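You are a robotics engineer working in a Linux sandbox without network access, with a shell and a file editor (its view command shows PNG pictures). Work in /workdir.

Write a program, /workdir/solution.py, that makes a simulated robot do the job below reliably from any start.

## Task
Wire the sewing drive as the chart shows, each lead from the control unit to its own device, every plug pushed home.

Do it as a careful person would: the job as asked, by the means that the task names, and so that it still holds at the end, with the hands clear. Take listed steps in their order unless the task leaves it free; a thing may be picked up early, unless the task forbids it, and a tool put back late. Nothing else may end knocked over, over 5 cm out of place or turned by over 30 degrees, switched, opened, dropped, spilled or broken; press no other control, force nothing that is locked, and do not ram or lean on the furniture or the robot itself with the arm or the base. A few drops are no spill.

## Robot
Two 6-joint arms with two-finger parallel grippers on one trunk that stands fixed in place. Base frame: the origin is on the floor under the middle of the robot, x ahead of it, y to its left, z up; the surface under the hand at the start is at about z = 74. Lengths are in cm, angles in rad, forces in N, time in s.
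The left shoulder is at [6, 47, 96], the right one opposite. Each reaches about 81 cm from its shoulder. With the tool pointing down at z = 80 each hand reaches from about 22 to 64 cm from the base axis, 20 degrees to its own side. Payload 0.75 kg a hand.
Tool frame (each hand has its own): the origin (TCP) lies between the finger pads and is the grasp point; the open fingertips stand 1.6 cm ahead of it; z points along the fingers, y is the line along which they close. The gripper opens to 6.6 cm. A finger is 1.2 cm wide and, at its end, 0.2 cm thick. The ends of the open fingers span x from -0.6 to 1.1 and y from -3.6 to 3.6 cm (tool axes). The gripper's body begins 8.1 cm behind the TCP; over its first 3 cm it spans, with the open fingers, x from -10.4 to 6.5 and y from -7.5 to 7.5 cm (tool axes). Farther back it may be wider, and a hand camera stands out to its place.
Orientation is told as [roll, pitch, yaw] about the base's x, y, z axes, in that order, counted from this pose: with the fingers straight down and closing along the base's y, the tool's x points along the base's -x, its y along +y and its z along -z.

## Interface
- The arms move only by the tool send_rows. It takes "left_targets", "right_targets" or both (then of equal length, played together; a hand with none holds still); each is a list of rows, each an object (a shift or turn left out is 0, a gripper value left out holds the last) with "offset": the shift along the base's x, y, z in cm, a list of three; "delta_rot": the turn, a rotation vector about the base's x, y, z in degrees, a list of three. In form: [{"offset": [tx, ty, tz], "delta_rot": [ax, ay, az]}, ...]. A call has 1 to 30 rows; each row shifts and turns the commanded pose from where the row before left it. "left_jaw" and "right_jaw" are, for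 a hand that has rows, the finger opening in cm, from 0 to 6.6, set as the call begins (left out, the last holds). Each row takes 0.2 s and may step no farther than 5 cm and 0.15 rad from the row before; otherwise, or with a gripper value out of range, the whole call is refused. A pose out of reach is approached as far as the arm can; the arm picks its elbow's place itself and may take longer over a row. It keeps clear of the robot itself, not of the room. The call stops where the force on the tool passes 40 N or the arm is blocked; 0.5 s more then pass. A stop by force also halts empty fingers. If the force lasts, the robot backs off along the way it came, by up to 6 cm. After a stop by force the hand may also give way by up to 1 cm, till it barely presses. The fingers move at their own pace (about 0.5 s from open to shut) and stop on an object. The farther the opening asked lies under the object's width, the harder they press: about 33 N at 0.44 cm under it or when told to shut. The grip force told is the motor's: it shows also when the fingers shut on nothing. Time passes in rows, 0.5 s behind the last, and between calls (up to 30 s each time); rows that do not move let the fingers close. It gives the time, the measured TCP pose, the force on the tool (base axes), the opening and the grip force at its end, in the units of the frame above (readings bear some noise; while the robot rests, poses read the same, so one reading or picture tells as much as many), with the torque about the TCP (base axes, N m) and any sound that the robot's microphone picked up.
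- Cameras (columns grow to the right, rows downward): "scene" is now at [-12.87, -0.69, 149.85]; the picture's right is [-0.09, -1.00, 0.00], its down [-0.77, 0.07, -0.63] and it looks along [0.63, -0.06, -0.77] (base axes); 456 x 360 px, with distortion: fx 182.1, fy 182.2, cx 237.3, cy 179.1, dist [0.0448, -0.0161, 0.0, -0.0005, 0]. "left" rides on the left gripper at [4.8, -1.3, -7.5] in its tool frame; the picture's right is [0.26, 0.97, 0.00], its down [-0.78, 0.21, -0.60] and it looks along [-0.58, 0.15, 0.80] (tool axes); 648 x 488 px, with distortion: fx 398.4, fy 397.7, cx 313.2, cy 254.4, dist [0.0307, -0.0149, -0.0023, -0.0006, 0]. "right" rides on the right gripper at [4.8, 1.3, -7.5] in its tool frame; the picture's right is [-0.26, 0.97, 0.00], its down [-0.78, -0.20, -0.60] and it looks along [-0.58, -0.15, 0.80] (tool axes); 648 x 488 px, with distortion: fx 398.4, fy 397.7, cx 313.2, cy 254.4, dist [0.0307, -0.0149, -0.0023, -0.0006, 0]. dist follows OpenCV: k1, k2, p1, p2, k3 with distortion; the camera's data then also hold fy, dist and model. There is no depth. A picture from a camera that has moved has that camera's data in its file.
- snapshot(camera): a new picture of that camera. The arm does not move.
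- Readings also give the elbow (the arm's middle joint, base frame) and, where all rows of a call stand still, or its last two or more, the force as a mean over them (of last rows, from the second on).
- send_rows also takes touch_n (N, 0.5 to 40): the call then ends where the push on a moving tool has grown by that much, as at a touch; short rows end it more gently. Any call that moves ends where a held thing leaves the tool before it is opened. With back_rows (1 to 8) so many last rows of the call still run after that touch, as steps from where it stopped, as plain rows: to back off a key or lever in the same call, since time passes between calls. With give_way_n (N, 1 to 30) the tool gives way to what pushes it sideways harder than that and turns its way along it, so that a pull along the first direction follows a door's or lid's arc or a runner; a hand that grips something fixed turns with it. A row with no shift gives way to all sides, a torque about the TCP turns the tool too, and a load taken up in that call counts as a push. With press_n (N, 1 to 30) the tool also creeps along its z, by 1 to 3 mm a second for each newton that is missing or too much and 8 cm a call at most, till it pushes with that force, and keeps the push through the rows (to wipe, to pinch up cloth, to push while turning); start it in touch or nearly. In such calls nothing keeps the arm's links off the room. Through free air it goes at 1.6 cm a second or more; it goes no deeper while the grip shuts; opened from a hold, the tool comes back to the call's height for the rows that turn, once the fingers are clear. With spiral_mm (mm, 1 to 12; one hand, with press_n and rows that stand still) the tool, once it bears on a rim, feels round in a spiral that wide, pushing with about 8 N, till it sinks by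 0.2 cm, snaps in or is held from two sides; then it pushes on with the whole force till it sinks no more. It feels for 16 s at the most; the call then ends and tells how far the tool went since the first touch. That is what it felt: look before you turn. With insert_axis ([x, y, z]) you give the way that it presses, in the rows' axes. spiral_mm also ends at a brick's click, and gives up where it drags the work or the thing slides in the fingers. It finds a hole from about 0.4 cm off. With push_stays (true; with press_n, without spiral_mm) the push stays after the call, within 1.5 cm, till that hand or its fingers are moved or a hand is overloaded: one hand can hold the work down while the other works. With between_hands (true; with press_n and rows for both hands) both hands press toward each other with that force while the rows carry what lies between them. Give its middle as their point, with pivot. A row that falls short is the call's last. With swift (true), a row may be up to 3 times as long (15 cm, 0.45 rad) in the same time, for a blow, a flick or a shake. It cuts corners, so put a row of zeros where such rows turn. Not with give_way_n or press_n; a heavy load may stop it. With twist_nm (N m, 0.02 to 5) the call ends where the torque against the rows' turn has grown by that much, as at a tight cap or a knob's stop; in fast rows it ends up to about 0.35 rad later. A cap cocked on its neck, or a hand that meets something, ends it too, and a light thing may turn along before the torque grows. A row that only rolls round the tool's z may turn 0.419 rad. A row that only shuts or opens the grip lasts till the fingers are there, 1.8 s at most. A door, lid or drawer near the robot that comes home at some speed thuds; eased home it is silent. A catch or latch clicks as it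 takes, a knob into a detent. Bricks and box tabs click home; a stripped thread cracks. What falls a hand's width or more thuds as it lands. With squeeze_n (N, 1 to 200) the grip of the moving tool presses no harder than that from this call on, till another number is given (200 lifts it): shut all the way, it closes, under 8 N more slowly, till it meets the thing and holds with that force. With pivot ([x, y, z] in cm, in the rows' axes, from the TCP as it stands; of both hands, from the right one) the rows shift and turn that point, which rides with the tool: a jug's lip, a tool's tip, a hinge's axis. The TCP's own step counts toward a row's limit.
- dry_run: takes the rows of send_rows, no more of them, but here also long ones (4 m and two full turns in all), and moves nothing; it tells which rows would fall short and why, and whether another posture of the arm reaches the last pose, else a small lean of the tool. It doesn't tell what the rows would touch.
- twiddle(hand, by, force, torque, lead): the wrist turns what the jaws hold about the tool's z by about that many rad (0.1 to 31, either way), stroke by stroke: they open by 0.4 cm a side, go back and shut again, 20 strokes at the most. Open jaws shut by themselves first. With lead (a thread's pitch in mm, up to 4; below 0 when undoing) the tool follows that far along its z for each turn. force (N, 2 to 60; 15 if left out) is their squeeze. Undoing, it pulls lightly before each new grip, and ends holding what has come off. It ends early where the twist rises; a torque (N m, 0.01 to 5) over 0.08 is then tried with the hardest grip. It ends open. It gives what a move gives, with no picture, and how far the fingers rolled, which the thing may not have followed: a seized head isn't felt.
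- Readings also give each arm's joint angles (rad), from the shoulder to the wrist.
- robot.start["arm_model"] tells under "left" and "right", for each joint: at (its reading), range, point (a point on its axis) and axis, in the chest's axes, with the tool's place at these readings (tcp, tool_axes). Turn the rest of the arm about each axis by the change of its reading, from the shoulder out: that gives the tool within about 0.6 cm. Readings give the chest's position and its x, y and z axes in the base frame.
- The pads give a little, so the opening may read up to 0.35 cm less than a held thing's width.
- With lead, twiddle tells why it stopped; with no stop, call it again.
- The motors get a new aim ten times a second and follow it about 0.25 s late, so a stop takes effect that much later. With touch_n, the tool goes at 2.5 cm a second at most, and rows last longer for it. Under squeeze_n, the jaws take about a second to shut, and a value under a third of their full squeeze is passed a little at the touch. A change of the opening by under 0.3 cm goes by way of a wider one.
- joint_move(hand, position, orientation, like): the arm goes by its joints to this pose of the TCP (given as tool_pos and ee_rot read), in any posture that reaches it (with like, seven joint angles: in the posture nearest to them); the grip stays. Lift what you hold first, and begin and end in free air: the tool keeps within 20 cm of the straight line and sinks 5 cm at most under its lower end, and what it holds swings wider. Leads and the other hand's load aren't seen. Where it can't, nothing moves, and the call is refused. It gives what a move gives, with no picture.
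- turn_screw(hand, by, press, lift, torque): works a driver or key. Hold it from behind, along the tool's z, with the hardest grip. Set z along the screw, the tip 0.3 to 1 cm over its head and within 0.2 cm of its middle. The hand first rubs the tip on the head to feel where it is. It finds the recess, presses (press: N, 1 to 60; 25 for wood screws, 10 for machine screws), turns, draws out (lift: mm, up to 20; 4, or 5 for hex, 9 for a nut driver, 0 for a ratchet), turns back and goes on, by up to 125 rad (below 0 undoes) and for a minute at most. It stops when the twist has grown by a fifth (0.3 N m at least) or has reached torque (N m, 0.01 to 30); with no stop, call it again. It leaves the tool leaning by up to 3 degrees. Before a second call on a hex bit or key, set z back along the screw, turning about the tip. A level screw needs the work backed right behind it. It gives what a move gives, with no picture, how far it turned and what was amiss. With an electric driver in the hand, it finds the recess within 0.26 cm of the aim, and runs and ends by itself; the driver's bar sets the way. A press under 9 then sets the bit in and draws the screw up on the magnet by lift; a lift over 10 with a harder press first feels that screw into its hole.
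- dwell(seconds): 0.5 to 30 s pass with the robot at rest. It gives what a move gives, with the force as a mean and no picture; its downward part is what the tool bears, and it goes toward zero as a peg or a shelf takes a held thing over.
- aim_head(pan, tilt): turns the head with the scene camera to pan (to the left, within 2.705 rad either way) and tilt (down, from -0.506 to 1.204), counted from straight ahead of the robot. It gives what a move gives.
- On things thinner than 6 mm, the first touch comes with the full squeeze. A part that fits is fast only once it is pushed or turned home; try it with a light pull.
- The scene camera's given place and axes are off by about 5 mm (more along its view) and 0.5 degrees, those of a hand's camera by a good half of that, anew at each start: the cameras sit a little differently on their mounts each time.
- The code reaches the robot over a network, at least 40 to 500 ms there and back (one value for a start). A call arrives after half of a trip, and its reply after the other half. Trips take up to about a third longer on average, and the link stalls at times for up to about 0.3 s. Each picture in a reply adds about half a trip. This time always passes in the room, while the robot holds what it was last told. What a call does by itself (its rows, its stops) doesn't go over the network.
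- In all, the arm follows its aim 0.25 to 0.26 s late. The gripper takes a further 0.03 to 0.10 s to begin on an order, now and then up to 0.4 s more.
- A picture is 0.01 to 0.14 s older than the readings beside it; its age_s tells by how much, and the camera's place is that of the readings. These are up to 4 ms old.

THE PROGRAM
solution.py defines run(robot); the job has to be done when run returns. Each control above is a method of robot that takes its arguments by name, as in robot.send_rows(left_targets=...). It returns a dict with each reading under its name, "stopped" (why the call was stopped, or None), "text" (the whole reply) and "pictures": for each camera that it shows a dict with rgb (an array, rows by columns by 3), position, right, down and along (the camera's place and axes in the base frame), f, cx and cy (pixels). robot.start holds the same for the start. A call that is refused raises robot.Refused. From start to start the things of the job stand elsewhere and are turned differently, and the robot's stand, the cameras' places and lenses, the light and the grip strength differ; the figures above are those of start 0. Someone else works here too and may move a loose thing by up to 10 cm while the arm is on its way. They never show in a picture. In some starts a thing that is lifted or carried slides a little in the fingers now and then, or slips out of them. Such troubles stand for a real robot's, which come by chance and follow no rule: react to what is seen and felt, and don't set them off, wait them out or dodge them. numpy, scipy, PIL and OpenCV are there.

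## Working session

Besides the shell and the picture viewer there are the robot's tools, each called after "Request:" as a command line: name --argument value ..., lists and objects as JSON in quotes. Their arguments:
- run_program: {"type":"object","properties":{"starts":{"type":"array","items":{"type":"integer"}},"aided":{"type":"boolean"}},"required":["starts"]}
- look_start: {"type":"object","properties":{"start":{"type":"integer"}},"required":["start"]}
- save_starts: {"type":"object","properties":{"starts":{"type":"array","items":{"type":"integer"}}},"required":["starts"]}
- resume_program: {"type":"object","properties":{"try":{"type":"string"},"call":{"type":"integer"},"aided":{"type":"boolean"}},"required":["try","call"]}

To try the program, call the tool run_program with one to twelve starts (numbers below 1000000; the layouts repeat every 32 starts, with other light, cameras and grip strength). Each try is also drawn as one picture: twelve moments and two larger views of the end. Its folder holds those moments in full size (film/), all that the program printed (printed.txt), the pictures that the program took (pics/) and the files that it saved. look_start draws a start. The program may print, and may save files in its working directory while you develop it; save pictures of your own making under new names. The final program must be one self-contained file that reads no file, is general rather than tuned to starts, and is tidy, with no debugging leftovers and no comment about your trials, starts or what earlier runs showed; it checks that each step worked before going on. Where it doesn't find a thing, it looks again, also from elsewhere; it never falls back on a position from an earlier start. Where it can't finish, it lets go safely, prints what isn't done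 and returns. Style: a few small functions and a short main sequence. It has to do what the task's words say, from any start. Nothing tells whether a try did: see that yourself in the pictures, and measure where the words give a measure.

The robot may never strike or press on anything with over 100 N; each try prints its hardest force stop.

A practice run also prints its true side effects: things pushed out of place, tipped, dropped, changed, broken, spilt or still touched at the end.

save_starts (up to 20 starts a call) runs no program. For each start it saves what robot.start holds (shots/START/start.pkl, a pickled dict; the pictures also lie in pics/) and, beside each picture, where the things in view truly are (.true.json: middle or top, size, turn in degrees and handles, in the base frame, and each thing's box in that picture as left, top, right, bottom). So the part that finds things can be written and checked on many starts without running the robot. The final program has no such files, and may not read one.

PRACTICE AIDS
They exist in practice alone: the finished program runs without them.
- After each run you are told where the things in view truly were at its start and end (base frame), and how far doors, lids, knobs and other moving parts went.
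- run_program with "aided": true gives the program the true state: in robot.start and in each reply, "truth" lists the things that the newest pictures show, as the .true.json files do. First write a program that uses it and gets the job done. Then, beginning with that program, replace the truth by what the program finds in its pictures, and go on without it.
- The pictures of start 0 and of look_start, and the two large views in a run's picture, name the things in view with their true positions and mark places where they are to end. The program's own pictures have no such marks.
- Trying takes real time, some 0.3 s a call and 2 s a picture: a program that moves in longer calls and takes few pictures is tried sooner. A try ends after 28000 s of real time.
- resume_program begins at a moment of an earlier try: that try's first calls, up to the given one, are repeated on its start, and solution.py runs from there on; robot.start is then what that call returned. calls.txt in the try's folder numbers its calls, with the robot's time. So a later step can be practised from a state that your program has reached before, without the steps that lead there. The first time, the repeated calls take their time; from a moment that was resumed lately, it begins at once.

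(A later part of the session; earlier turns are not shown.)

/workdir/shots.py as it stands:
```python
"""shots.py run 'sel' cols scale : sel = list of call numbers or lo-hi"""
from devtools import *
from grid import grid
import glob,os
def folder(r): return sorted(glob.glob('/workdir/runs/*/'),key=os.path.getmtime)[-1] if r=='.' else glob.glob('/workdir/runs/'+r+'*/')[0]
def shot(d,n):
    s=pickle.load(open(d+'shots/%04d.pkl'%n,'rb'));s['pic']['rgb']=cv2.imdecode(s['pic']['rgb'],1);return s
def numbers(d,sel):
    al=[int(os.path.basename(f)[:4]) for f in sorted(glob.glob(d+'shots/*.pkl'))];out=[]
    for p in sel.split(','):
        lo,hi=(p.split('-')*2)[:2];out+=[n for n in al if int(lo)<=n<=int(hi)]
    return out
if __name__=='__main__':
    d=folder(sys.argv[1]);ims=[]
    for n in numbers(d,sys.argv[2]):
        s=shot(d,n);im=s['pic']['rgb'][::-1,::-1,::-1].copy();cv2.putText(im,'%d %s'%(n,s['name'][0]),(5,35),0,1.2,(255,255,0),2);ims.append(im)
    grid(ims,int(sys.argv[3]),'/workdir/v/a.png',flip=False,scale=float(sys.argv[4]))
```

Request:
run_program --starts '[16,17,18,19,20,21]'

```text
start 16: the program ran to its end; ended at 886 s after 532 calls; force stops 0; side effects: none; picture: runs/033_start16/film.png
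truly, at the start (base frame, cm): yellow lead middle [35.3, -33.4, 74.4]; yellow plug middle [35.4, -47.3, 74.7], turned -172.0 degrees; yellow plug middle [39.2, -46.8, 74.7], turned -172.0 degrees; red lead middle [31.7, -51.9, 74.3]; red plug middle [28.8, -39.3, 74.7], turned 5.0 degrees; red plug middle [32.6, -39.0, 74.7], turned 5.0 degrees; blue lead middle [33.6, 11.5, 74.3]; blue plug middle [33.4, -1.9, 74.7], turned -166.0 degrees; blue plug middle [37.1, -0.9, 74.7], turned -166.0 degrees; green lead middle [28.8, 4.4, 74.3]; green plug middle [24.7, 16.2, 74.7], turned 31.0 degrees; green plug middle [27.9, 18.2, 74.7], turned 31.0 degrees; white lead middle [30.5, -19.0, 74.4]; white plug middle [25.3, -7.1, 74.7], turned 16.0 degrees; white plug middle [29.0, -6.2, 74.7], turned 15.0 degrees; wiring chart middle [64.9, -16.5, 87.3], turned -90.0 degrees
truly, at the end (base frame, cm): yellow lead middle [35.6, 10.5, 75.3]; yellow plug middle [47.0, -3.6, 77.2], turned 89.0 degrees; yellow plug middle [46.9, 25.0, 77.2], turned -89.0 degrees; red lead middle [35.6, 1.2, 75.3]; red plug middle [45.9, -7.8, 77.2], turned -90.0 degrees; red plug middle [45.9, 10.4, 77.1], turned -88.0 degrees; blue lead middle [38.8, -25.6, 76.3]; blue plug middle [46.0, -32.0, 77.2], turned -90.0 degrees; blue plug middle [46.0, -12.0, 77.2], turned 91.0 degrees; green lead middle [36.5, -29.4, 75.6]; green plug middle [47.0, -42.5, 77.2], turned -90.0 degrees; green plug middle [46.9, -16.2, 77.2], turned 89.0 degrees; white lead middle [38.8, -35.4, 77.3]; white plug middle [46.0, -20.4, 77.2], turned 90.0 degrees; white plug middle [45.9, -51.5, 77.3], turned 85.0 degrees
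all plugs are home

start 17: the program ran to its end; ended at 1010 s after 579 calls; force stops 0; side effects: none; picture: runs/033_start17/film.png
truly, at the start (base frame, cm): yellow lead middle [42.9, -19.5, 74.3]; yellow plug middle [44.0, -33.5, 74.7], turned -168.0 degrees; yellow plug middle [47.7, -32.6, 74.7], turned -168.0 degrees; red lead middle [34.5, -48.0, 74.3]; red plug middle [32.7, -35.3, 74.7], turned -1.0 degrees; red plug middle [36.5, -35.3, 74.7], turned -1.0 degrees; blue lead middle [40.0, 26.9, 74.3]; blue plug middle [41.9, 15.0, 74.7], turned -157.0 degrees; blue plug middle [44.6, 13.8, 74.7], turned -169.0 degrees; green lead middle [36.5, 23.5, 74.5]; green plug middle [42.2, 35.4, 75.0], turned -41.0 degrees; green plug middle [46.8, 34.0, 74.8], turned -33.0 degrees; white lead middle [33.4, -16.6, 74.3]; white plug middle [36.7, -4.1, 74.7], turned -23.0 degrees; white plug middle [40.2, -5.6, 74.7], turned -23.0 degrees; wiring chart middle [69.6, -11.5, 87.3], turned -91.0 degrees
truly, at the end (base frame, cm): yellow lead middle [41.4, 15.4, 75.9]; yellow plug middle [51.9, 1.4, 77.2], turned -90.0 degrees; yellow plug middle [51.9, 30.0, 77.2], turned 90.0 degrees; red lead middle [40.5, 6.4, 75.4]; red plug middle [50.8, -2.8, 77.1], turned -91.0 degrees; red plug middle [50.9, 15.5, 77.2], turned -90.0 degrees; blue lead middle [43.4, -16.2, 75.7]; blue plug middle [51.0, -26.9, 77.2], turned 89.0 degrees; green lead middle [41.5, -24.1, 76.4]; green plug middle [51.9, -37.5, 77.2], turned -91.0 degrees; white lead middle [42.7, -31.9, 76.7]; white plug middle [50.9, -46.5, 77.2], turned -90.0 degrees
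all plugs are home

start 18: the program ran to its end; ended at 1572 s after 697 calls; force stops 2, the hardest at 40 N; side effects: none; picture: runs/033_start18/film.png
truly, at the start (base frame, cm): yellow lead middle [49.3, -18.3, 74.3]; yellow plug middle [43.6, -29.9, 74.7], turned 143.0 degrees; yellow plug middle [46.7, -32.2, 74.7], turned 143.0 degrees; red lead middle [30.0, -35.4, 74.3]; red plug middle [30.7, -22.5, 74.7], turned -12.0 degrees; red plug middle [34.4, -23.3, 74.7], turned -12.0 degrees; blue lead middle [38.1, 27.1, 74.3]; blue plug middle [44.5, 15.7, 74.7], turned -143.0 degrees; blue plug middle [47.5, 18.0, 74.7], turned -142.0 degrees; green lead middle [33.0, 36.0, 74.4]; green plug middle [37.9, 49.1, 74.7], turned -27.0 degrees; green plug middle [41.2, 47.2, 74.7], turned -29.0 degrees; white lead middle [34.9, -3.1, 74.3]; white plug middle [37.3, 9.7, 74.7], turned -2.0 degrees; wiring chart middle [69.9, -1.5, 87.3], turned -90.0 degrees
truly, at the end (base frame, cm): yellow lead middle [41.9, 25.9, 75.5]; yellow plug middle [52.0, 11.4, 77.2], turned -95.0 degrees; yellow plug middle [51.9, 40.0, 77.2], turned -89.0 degrees; red lead middle [39.5, 14.8, 74.9]; red plug middle [50.9, 25.5, 77.2], turned -90.0 degrees; red plug middle [50.9, 7.2, 77.2], turned -90.0 degrees; blue lead middle [40.8, -5.8, 75.9]; blue plug middle [51.0, -17.0, 77.2], turned 90.0 degrees; blue plug middle [51.1, 3.0, 77.2], turned -90.0 degrees; green lead middle [41.8, -14.6, 76.6]; green plug middle [52.0, -27.5, 77.2], turned 90.0 degrees; green plug middle [52.0, -1.2, 77.2], turned -90.0 degrees; white lead middle [41.9, -20.5, 76.4]; white plug middle [50.9, -36.4, 77.3], turned 89.0 degrees; white plug middle [50.9, -5.4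, 77.2], turned -91.0 degrees
the white plug sits too awkwardly in the fingers
all plugs are home

start 19: the program ran to its end; ended at 1624 s after 825 calls; force stops 0; side effects: none; picture: runs/033_start19/film.png
truly, at the start (base frame, cm): yellow lead middle [41.4, -29.7, 74.3]; yellow plug middle [45.4, -43.1, 74.7], turned -154.0 degrees; yellow plug middle [48.8, -41.4, 74.7], turned -155.0 degrees; red lead middle [33.5, -49.2, 74.3]; red plug middle [36.2, -36.5, 74.7], turned -21.0 degrees; red plug middle [39.8, -37.9, 74.7], turned -21.0 degrees; blue lead middle [51.3, 22.2, 74.3]; blue plug middle [52.5, 12.4, 74.7], turned 152.0 degrees; blue plug middle [55.8, 10.6, 74.7], turned 152.0 degrees; green lead middle [48.9, 19.7, 74.4]; green plug middle [45.0, 32.1, 74.7], turned 28.0 degrees; green plug middle [48.3, 33.8, 74.7], turned 28.0 degrees; white lead middle [40.1, -16.9, 74.4]; white plug middle [40.1, -3.7, 74.7], turned -6.0 degrees; white plug middle [44.3, -4.7, 74.7], turned -12.0 degrees
truly, at the end (base frame, cm): yellow lead middle [47.2, 11.4, 76.1]; yellow plug middle [56.9, 25.0, 77.2], turned 90.0 degrees; yellow plug middle [57.0, -3.6, 77.2], turned -90.0 degrees; red lead middle [46.0, 1.3, 75.2]; red plug middle [55.9, -7.7, 77.2], turned -93.0 degrees; red plug middle [55.9, 10.5, 77.2], turned -90.0 degrees; blue lead middle [44.6, -21.1, 76.4]; blue plug middle [56.0, -12.0, 77.2], turned -90.0 degrees; blue plug middle [56.1, -32.0, 77.2], turned 90.0 degrees; green lead middle [45.5, -29.0, 76.1]; green plug middle [57.0, -42.5, 77.2], turned -90.0 degrees; green plug middle [56.9, -16.2, 77.2], turned 89.0 degrees; white lead middle [46.2, -35.6, 75.7]; white plug middle [55.9, -20.4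, 77.2], turned -89.0 degrees; white plug middle [56.0, -51.5, 77.2], turned -91.0 degrees
the right arm fell short: out of reach
the fingers did not close squarely on the yellow plug alone
all plugs are home

start 20: the program ran to its end; ended at 1052 s after 565 calls; force stops 0; side effects: none; picture: runs/033_start20/film.png
truly, at the start (base frame, cm): yellow lead middle [44.0, -35.3, 74.4]; yellow plug middle [47.2, -48.9, 74.7], turned -158.0 degrees; red lead middle [31.0, -44.5, 74.3]; red plug middle [30.7, -31.6, 74.7], turned -7.0 degrees; red plug middle [34.5, -32.1, 74.7], turned -7.0 degrees; blue lead middle [48.2, 18.5, 74.4]; blue plug middle [43.9, 6.8, 74.7], turned 172.0 degrees; blue plug middle [47.3, 4.8, 74.7], turned 167.0 degrees; green lead middle [43.9, 25.9, 74.3]; green plug middle [38.8, 39.0, 74.7], turned 14.0 degrees; green plug middle [42.6, 39.7, 74.7], turned 12.0 degrees; white lead middle [40.8, -22.8, 74.4]; white plug middle [39.6, -9.7, 74.7], turned -5.0 degrees; white plug middle [43.6, -10.3, 74.7], turned 1.0 degrees; wiring chart middle [69.9, -11.5, 87.3], turned -90.0 degrees
truly, at the end (base frame, cm): yellow lead middle [40.8, 15.8, 76.4]; yellow plug middle [52.0, 1.4, 77.2], turned 90.0 degrees; yellow plug middle [51.9, 30.0, 77.2], turned -89.0 degrees; red lead middle [39.2, 5.6, 76.3]; red plug middle [50.9, 15.5, 77.2], turned 91.0 degrees; red plug middle [50.9, -2.8, 77.2], turned -90.0 degrees; blue lead middle [41.6, -20.2, 76.8]; blue plug middle [51.1, -27.0, 77.3], turned -90.0 degrees; blue plug middle [51.1, -7.0, 77.2], turned 91.0 degrees; green lead middle [40.1, -24.7, 75.6]; green plug middle [51.9, -11.2, 77.2], turned -90.0 degrees; green plug middle [52.0, -37.5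, 77.2], turned -90.0 degrees; white lead middle [41.2, -30.8, 75.7]; white plug middle [50.9, -15.4, 77.2], turned -90.0 degrees; white plug middle [50.9, -46.6, 77.2], turned -89.0 degrees
all plugs are home

start 21: the program ran to its end; ended at 1238 s after 710 calls; force stops 2, the hardest at 40 N; side effects: none; picture: runs/033_start21/film.png
truly, at the start (base frame, cm): yellow lead middle [37.3, -27.5, 74.3]; yellow plug middle [38.6, -41.5, 74.7], turned -162.0 degrees; yellow plug middle [42.2, -40.3, 74.7], turned -162.0 degrees; red lead middle [34.7, -39.3, 74.3]; red plug middle [29.4, -27.5, 74.7], turned 15.0 degrees; red plug middle [33.1, -26.5, 74.7], turned 15.0 degrees; blue lead middle [49.1, 26.0, 74.4]; blue plug middle [46.0, 13.7, 74.7], turned 165.0 degrees; blue plug middle [49.7, 12.8, 74.7], turned 165.0 degrees; green lead middle [42.3, 28.0, 74.3]; green plug middle [34.5, 39.5, 74.7], turned 26.0 degrees; green plug middle [37.9, 41.2, 74.7], turned 26.0 degrees; white lead middle [47.0, -14.1, 74.3]; white plug middle [44.2, -2.0, 74.7], turned 17.0 degrees; white plug middle [47.8, -0.9, 74.7], turned 17.0 degrees; wiring chart middle [69.2, -6.3, 87.3], turned -87.0 degrees
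truly, at the end (base frame, cm): yellow lead middle [42.0, 20.5, 76.1]; yellow plug middle [51.9, 6.4, 77.2], turned 90.0 degrees; yellow plug middle [51.9, 35.0, 77.2], turned 91.0 degrees; red lead middle [41.0, 15.2, 75.5]; red plug middle [50.8, 2.2, 77.2], turned -90.0 degrees; red plug middle [50.9, 20.5, 77.2], turned 91.0 degrees; blue lead middle [42.2, -15.6, 77.5]; blue plug middle [51.1, -22.0, 77.2], turned -90.0 degrees; blue plug middle [51.1, -2.0, 77.2], turned 90.0 degrees; green lead middle [40.4, -19.6, 75.5]; green plug middle [52.0, -32.5, 77.2], turned -90.0 degrees; green plug middle [51.9, -6.2, 77.2], turned 90.0 degrees; white lead middle [42.2, -24.9, 75.6]; white plug middle [51.0, -41.5, 77.2], turned -90.0 degrees; white plug middle [50.9, -10.4, 77.2], turned 89.0 degrees
the blue plug sits too awkwardly in the fingers
all plugs are home
```

```bash
cd /workdir && ls runs/033_start17/pics | tail -24; cat mont.py
```

```text
580_left.json
580_left.png
589_left.json
589_left.png
592_left.json
592_left.png
613_left.json
613_left.png
616_right.json
616_right.png
618_right.json
618_right.png
620_right.json
620_right.png
622_right.json
622_right.png
624_right.json
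624_right.png
626_right.json
626_right.png
630_left.json
630_left.png
632_left.json
632_left.png
"""mont.py run:n run:n ... -> v/a.png"""
from shots import *
ims=[]
for a in sys.argv[2:]:
    run,n=a.split(':');s=pickle.load(open(folder(run)+'shots/%04d.pkl'%int(n),'rb'))
    im=cv2.imdecode(s['pic']['rgb'],1)[::-1,::-1,::-1].copy();cv2.putText(im,a,(5,25),0,0.8,(255,255,255),2);ims.append(im)
c=int(sys.argv[1])
while len(ims)%c: ims.append(ims[0]*0)
im=np.vstack([np.hstack(ims[i:i+c]) for i in range(0,len(ims),c)])
k=min(1,1500/im.shape[1]);cv2.imwrite('v/a.png',cv2.resize(im,None,fx=k,fy=k,interpolation=cv2.INTER_AREA))
```

View /workdir/runs/033_start17/film.png

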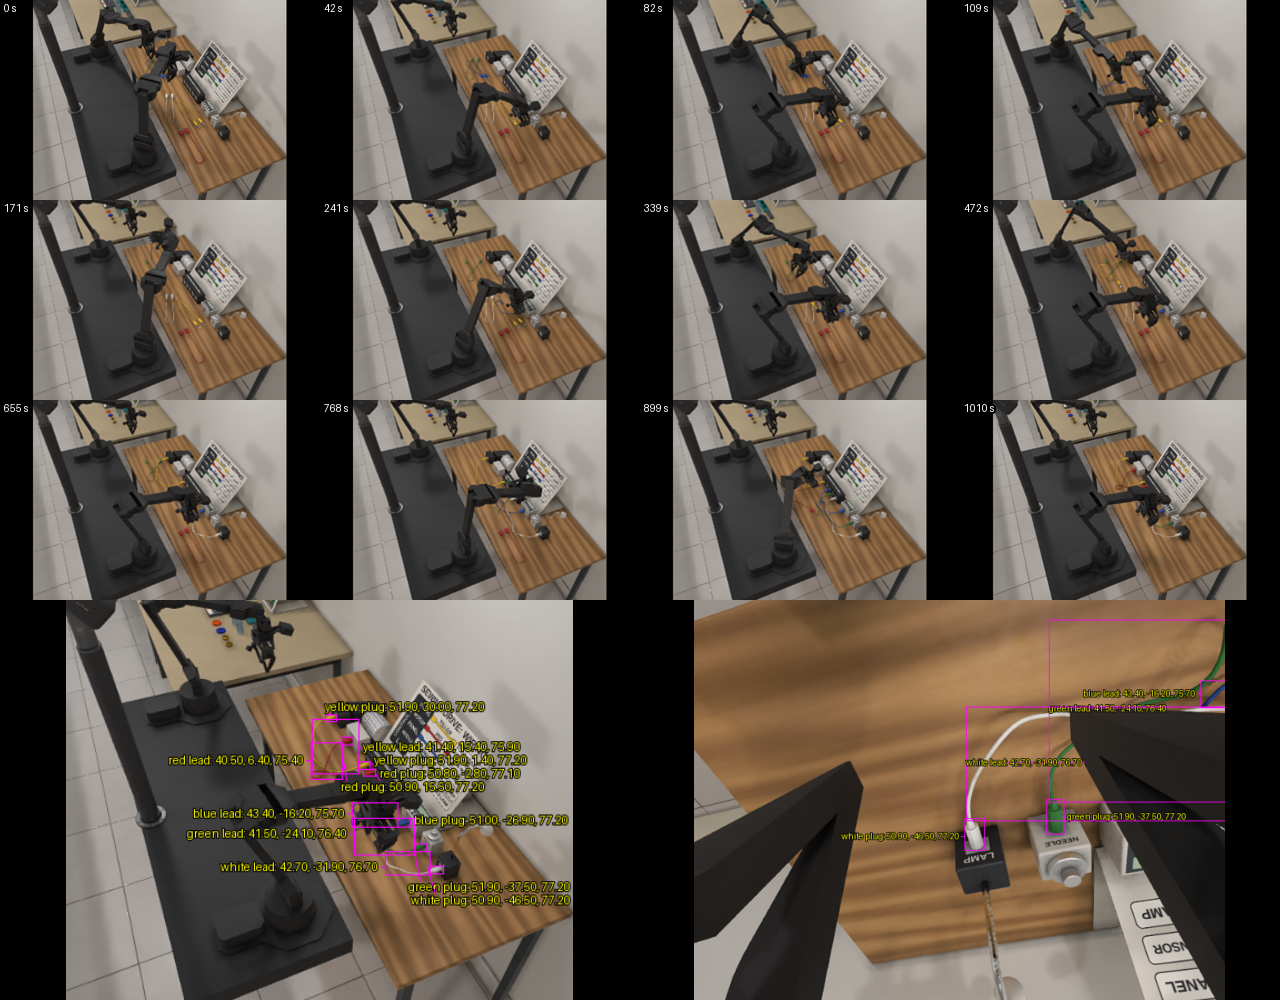

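```bash
cd /workdir && cat > last.py <<'E'
"""last.py run n [cols] -> v/a.png : the last n hand pictures of a run, upright"""
import sys,glob,cv2,numpy as np
fs=sorted(glob.glob('runs/%s*/pics/*.png'%sys.argv[1]),key=lambda f:int(f.split('/')[-1].split('_')[0]))[-int(sys.argv[2]):]
ims=[]
for f in fs:
    im=cv2.imread(f)[::-1,::-1].copy();cv2.putText(im,f.split('/')[-1],(5,25),0,0.8,(255,255,255),2);ims.append(im)
c=int(sys.argv[3]) if len(sys.argv)>3 else 3
while len(ims)%c: ims.append(ims[0]*0)
im=np.vstack([np.hstack(ims[i:i+c]) for i in range(0,len(ims),c)])
k=min(1,1600/im.shape[1]);cv2.imwrite('v/a.png',cv2.resize(im,None,fx=k,fy=k,interpolation=cv2.INTER_AREA))
E
python last.py 033_start17 6 3
```

```text
(no output)
```

View /workdir/v/a.png

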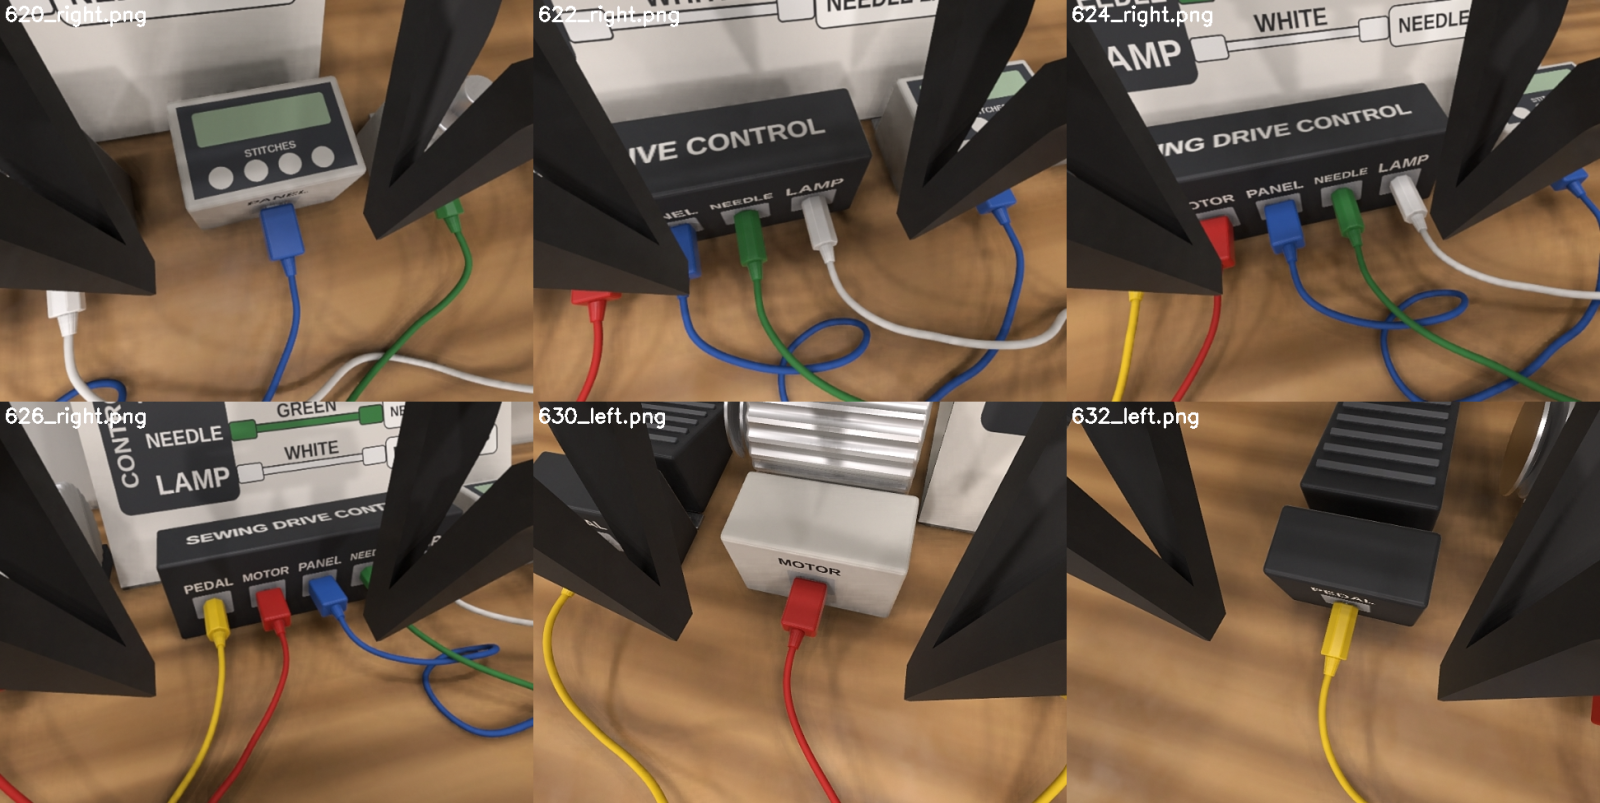

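```bash
cd /workdir && cat ev.sh rng.sh; ls runs/031_start96 | head; grep -n -B14 -A4 "out of reach" runs/031_start96/out.txt | cut -c1-420 | tail -40
```

```text
#!/bin/bash
for d in runs/$1*; do echo "== $d"; grep -E "${3:-JOB|TROUBLE|HOME|route|Trace|Error|TEXT}" $d/out.txt | sed -E 's/ lean -?0.0//; s/ +/ /g; s/ PEEK done \[[^]]*\]//; s/spot False //; s/landing False //; s/landing/land/; s/ 0\.[78] yaw/ y/g; s/the (left|right) arm fell short/short/; s/; the commanded pose.*//' | cut -c1-${2:-150}; done
#!/bin/bash
awk -v a=$2 -v b=$3 '$1>=a && $1<=b' runs/$1*/out.txt | cut -c1-${4:-170}
calls.txt
ck_111.pkl
ck_150.pkl
ck_193.pkl
ck_227.pkl
ck_259.pkl
ck_305.pkl
ck_317.pkl
ck_333.pkl
ck_367.pkl
176-293   push 3.69 [-0.57 -0.06 -0.04  0.24  0.4   0.24] [-17.8  12.1   4.6] None False
177-294   push 5.67 [-0.47 -0.07 -0.05  0.08  0.29  0.58] [-9.3  1.4  4.8] None False
178-295   push 5.86 [-0.45 -0.08 -0.05  0.08  0.28  0.41] [-15.1   6.1   5.1] None False
179-296   push 7.85 [-0.43 -0.12 -0.05  0.2   0.17  0.16] [-16.5   6.1   3.3] None False
180-297   push 9.88 [-0.19 -0.07 -0.05  0.23 -0.14 -0.46] [-19.4   9.    0. ] None True
181-301    look left True (-3.1 22.3 9.1 yaw -179) jump [ 0.07  0.01  0.02 -0.06  0.09 -0.07] rt 819
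182-301 home fit red 22.50 0.85 [-0.13 -0.01 -0.03 -0.22  0.77 -0.32] vs truth [ 0.02 -0.01 -0.02] pitch -0.2 yaw -0.3
183-302 HOME red 22.50 PEEK done [ 9. -8. -6.] r(-1.7 22.5 3.2 y0 t91) r(-16.9 10.6 0.7 y-52 t90)
184-305    look right True (-19.6 6.2 16.0 yaw 178) jump [-0.03 -0.02  0.04 -0.06  0.01 -0.04] rt 829
185-305 CHECKPOINT cpu 59
186-305    plugs [('y', '(-8.7 -30.4 0.8 yaw -100)', 0.84), ('y', '(-15.0 -23.4 0.8 yaw -120)', 0.56), ('r', '(-16.3 10.1 0.7 yaw -29)', 0.6), ('g', '(-15.6 45.0 0.8 yaw 100)', 0.92), ('g', '(-19.3 44.3 0.8 yaw 100)', 0.91)]
187-305 JOB right red cost 8.6 grasp 7.4 -0.55 pitch 20  lean 0.0   crossed from (-16.3 10.1 0.7 yaw -29)  spot False landing False to 4.20
188-307    look right True (-17.3 10.2 3.9 yaw 149) jump [ 0.   -0.01 -0.04  0.07  0.08 -0.05] rt 835
189-307 hover fit 0.85 [ -0.48   0.52  -0.09  -1.03   0.16 -21.97] roll 0 vs truth [ 0.05  0.08 -0.09] pitch -0.5 yaw -0.1
190:310    TEXT right hand out of reach, approached as far as the arm can: row 1 (row 1: joint 2 at its end (1 is at the shoulder); short by 0.7 cm and 0.017 rad)
191:310 TROUBLE the right arm fell short: out of reach
192-313       route 24 0.34
193-317    look left True (-20.2 9.1 15.8 yaw -178) jump [ 0.05 -0.03 -0.04 -0.01  0.03  0.03] rt 855
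194-317 CHECKPOINT cpu 61
195-317    plugs [('y', '(-8.7 -30.4 0.8 yaw -100)', 0.84), ('y', '(-15.0 -23.4 0.8 yaw -120)', 0.56), ('r', '(-16.8 10.5 0.7 yaw -50)', 0.84), ('g', '(-15.6 45.0 0.8 yaw 100)', 0.92), ('g', '(-19.3 44.3 0.8 yaw 100)', 0.91)]
```

```bash
cd /workdir && grep -n -B10 -A4 "out of reach" runs/031_start98/out.txt | cut -c1-520 | tail -30; cat devrun.py
```

```text
283-444 CHECKPOINT cpu 108
284-447    look left True (-14.2 39.7 17.2 yaw -179) jump [ 0.04  0.02  0.02 -0.08  0.06  0.04] rt 1263
285-447    plugs [('y', '(-17.2 -32.4 0.8 yaw -60)', 0.8), ('y', '(-16.9 -2.8 0.8 yaw 29)', 0.53), ('w', '(-20.5 7.7 0.8 yaw 160)', 0.77), ('w', '(-21.9 6.3 0.8 yaw 149)', 0.72)]
286-447 JOB left yellow cost 5.9 grasp 5.1 -0.10 pitch 20  lean 0.0    from (-16.9 -2.8 0.8 yaw 29)  spot False landing (-12.0 42.0 0.8 yaw 95) to 8.40
287-449    look left True (-18.0 -2.9 4.1 yaw -150) jump [-0.    0.05 -0.09  0.   -0.07 -0.01] rt 1272
288-449 hover fit 0.89 [-0.22 -0.24 -0.09  0.97 -1.17  5.15] roll 0 vs truth [ 2.    0.01 -0.04] pitch -1.5 yaw -0.2
289-453 down [ 0.12 -0.1  -0.01 -0.4  -0.02  0.04]
290-454 width 1.37
291-454 hoist ['(-17.0 -3.2 54.6 yaw -28) pitch 95', '(-13.1 54.4 54.6 yaw -28) pitch 95', '(-6.3 16.2 29.3 yaw 151) pitch 35'] [0.54 0.26 0.56]
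292-457 PEEK up [  5. -14.   4.] y(-15.0 -4.0 56.7 y150 t167) y(-17.1 -6.4 8.3 y-31 t3)
293:459    TEXT left hand out of reach, approached as far as the arm can: row 2 (row 2: the arm can't take that pose from this posture; short by 3.1 cm and 0.017 rad)
294:459 TROUBLE the left arm fell short: out of reach
295-460 put down (-16.5 27.9 0.8 yaw 59)
296-466    look left True (-18.2 25.8 17.7 yaw -179) jump [-0.04 -0.03  0.02 -0.07  0.12  0.05] rt 1329
297-466 CHECKPOINT cpu 113
298-468    look left True (-13.8 39.8 18.4 yaw 179) jump [ 0.01 -0.    0.13  0.04  0.13 -0.02] rt 1337
"""dev wrapper: logging, shots, checkpoints"""
from devtools import *
import devtools,os,traceback,gzip
ORIG={0:(48,-7),1:(48,3),2:(53,3),4:(53,8)}
def make(robot,n=0):
    L=load_lib();robot=Spy(robot,n);t0=time.time();st={'o':None,'arm':None}
    L.note=lambda *a: log(robot.n,*[('%.2f'%x if isinstance(x,(float,np.floating)) else x) for x in a])
    L.brief=lambda T:'(%.1f %.1f %.1f yaw %d)'%(*T[:3,3],np.degrees(np.arctan2(T[1,0],T[0,0])))
    def origin():
        for t in robot.truth or []:
            if t['name']=='wiring chart': st['o']=(np.array(t['centre']),np.radians(t['yaw']+90))
        if st['o'] is None: return None
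        c,y=st['o'];return L.pose(c*[1,1,0]+74*L.Z,L.turn(y*L.Z))@L.pose((-17.4,4.5,0))
    def truth_gap(p):
        B=origin()
        if B is None: return ''
        tip={'yellow':3,'green':3,'white':.95,'red':.9,'blue':1.3}[p.colour]
        c=[L.inverse(B)@L.pose(t['centre'],L.turn(np.radians(t['yaw']+90)*L.Z)@L.turn(np.radians(t['tilt']-90)*L.Y))@L.pose(((1-tip)/2,0,0)) for t in robot.truth if t['name']==p.colour+' plug']
        if not c: return 'no truth'
        T=min(c,key=lambda T:L.apart(T,p.pose));D=L.inverse(T)@p.pose
        return 'vs truth %s pitch %.1f yaw %.1f'%(D[:3,3],-np.degrees(D[2,0]),np.degrees(D[1,0]))
    L.truth_gap=truth_gap
    def peek(tag,e):
        r=robot.snapshot(camera='scene');B=origin();os.makedirs('peeks',exist_ok=True)
        cv2.imwrite('peeks/%04d_%s.png'%(robot.n,tag),r['pictures']['scene']['rgb'][...,::-1])
        if B is None: return tag
        out=[]
        for t in robot.truth or []:
            if t['name'].endswith('plug'):
                c=L.apply(L.inverse(B),t['centre'])
                if e is None or t['name'][:-5]==e.colour or (c[2]>1.6 and not (abs(c[2]-3.2)<.3 and c[0]>-2.7)): out.append('%s(%.1f %.1f %.1f y%d t%d)'%(t['name'][0],*c,L.wrap(np.radians(t['yaw']+90))*57.3,t['tilt']))
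        return 'PEEK %s %s %s'%(tag,e and e.arm.force.round(),' '.join(out))
    L.peek=peek
    look=L.Arm.look;os.makedirs('shots',exist_ok=True)
    def look2(a,*k,**kw):
        c0=a.camera_model(a.q)[0];v=look(a,*k,**kw);origin()
        log(robot.n,'   look',a.name,v.located,L.brief(a.tool()),'jump',(L.gap(v.camera,c0)*[1,1,1,57,57,57]),'rt %d'%(time.time()-t0))
        pickle.dump(dict(n=robot.n,name=a.name,pic={**robot.pic,'rgb':cv2.imencode('.png',robot.pic['rgb'])[1]},camera=v.camera,mount=a.mount(),tool=a.tool(),opening=a.opening,truth=robot.truth,q=a.q,wood=a.wood,bench=origin()),open('shots/%04d.pkl'%robot.n,'wb'))
        return v
    L.Arm.look=look2
    choose=L.Workplace.choose_job
    def choose2(p):
        pickle.dump(p,gzip.open('ck_%d.pkl'%robot.n,'wb',1));log(robot.n,'CHECKPOINT cpu %d'%time.process_time())
        j=choose(p);log(robot.n,'   plugs',[(q.colour[0],L.brief(q.pose),round(float(q.score),2)) for q in p.table.plugs]);return j
    L.Workplace.choose_job=choose2
    flags=open('/workdir/flags.txt').read().split() if os.path.exists('/workdir/flags.txt') else []
    if 'side' in flags:
        wh=L.way_to_hoist
        L.way_to_hoist=lambda arm,shape,hold,edge,start,landing: wh(arm,shape,hold,(not edge) if not shape.round else edge,start,landing)
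    if 'flat' in flags:
        def choose3(p):
            if not any(p.leads[c].empty_sockets() for c in ('red','blue')) or robot.n>520: return L.NO_JOB
            for c in ('yellow','green','white'): p.leads[c].setbacks=60
            return choose2(p)
        L.Workplace.choose_job=choose3
    return L,robot
def run(robot):
    L,robot=make(robot)
    try: L.run(robot)
    except Exception: log(traceback.format_exc());raise
def resume(robot,run_,n):
    L,robot=make(robot,n)
    p=pickle.load(gzip.open('/workdir/runs/%s/ck_%d.pkl'%(run_,n),'rb'))
    for a in p.arms: a.robot=robot
    return L,robot,p
```

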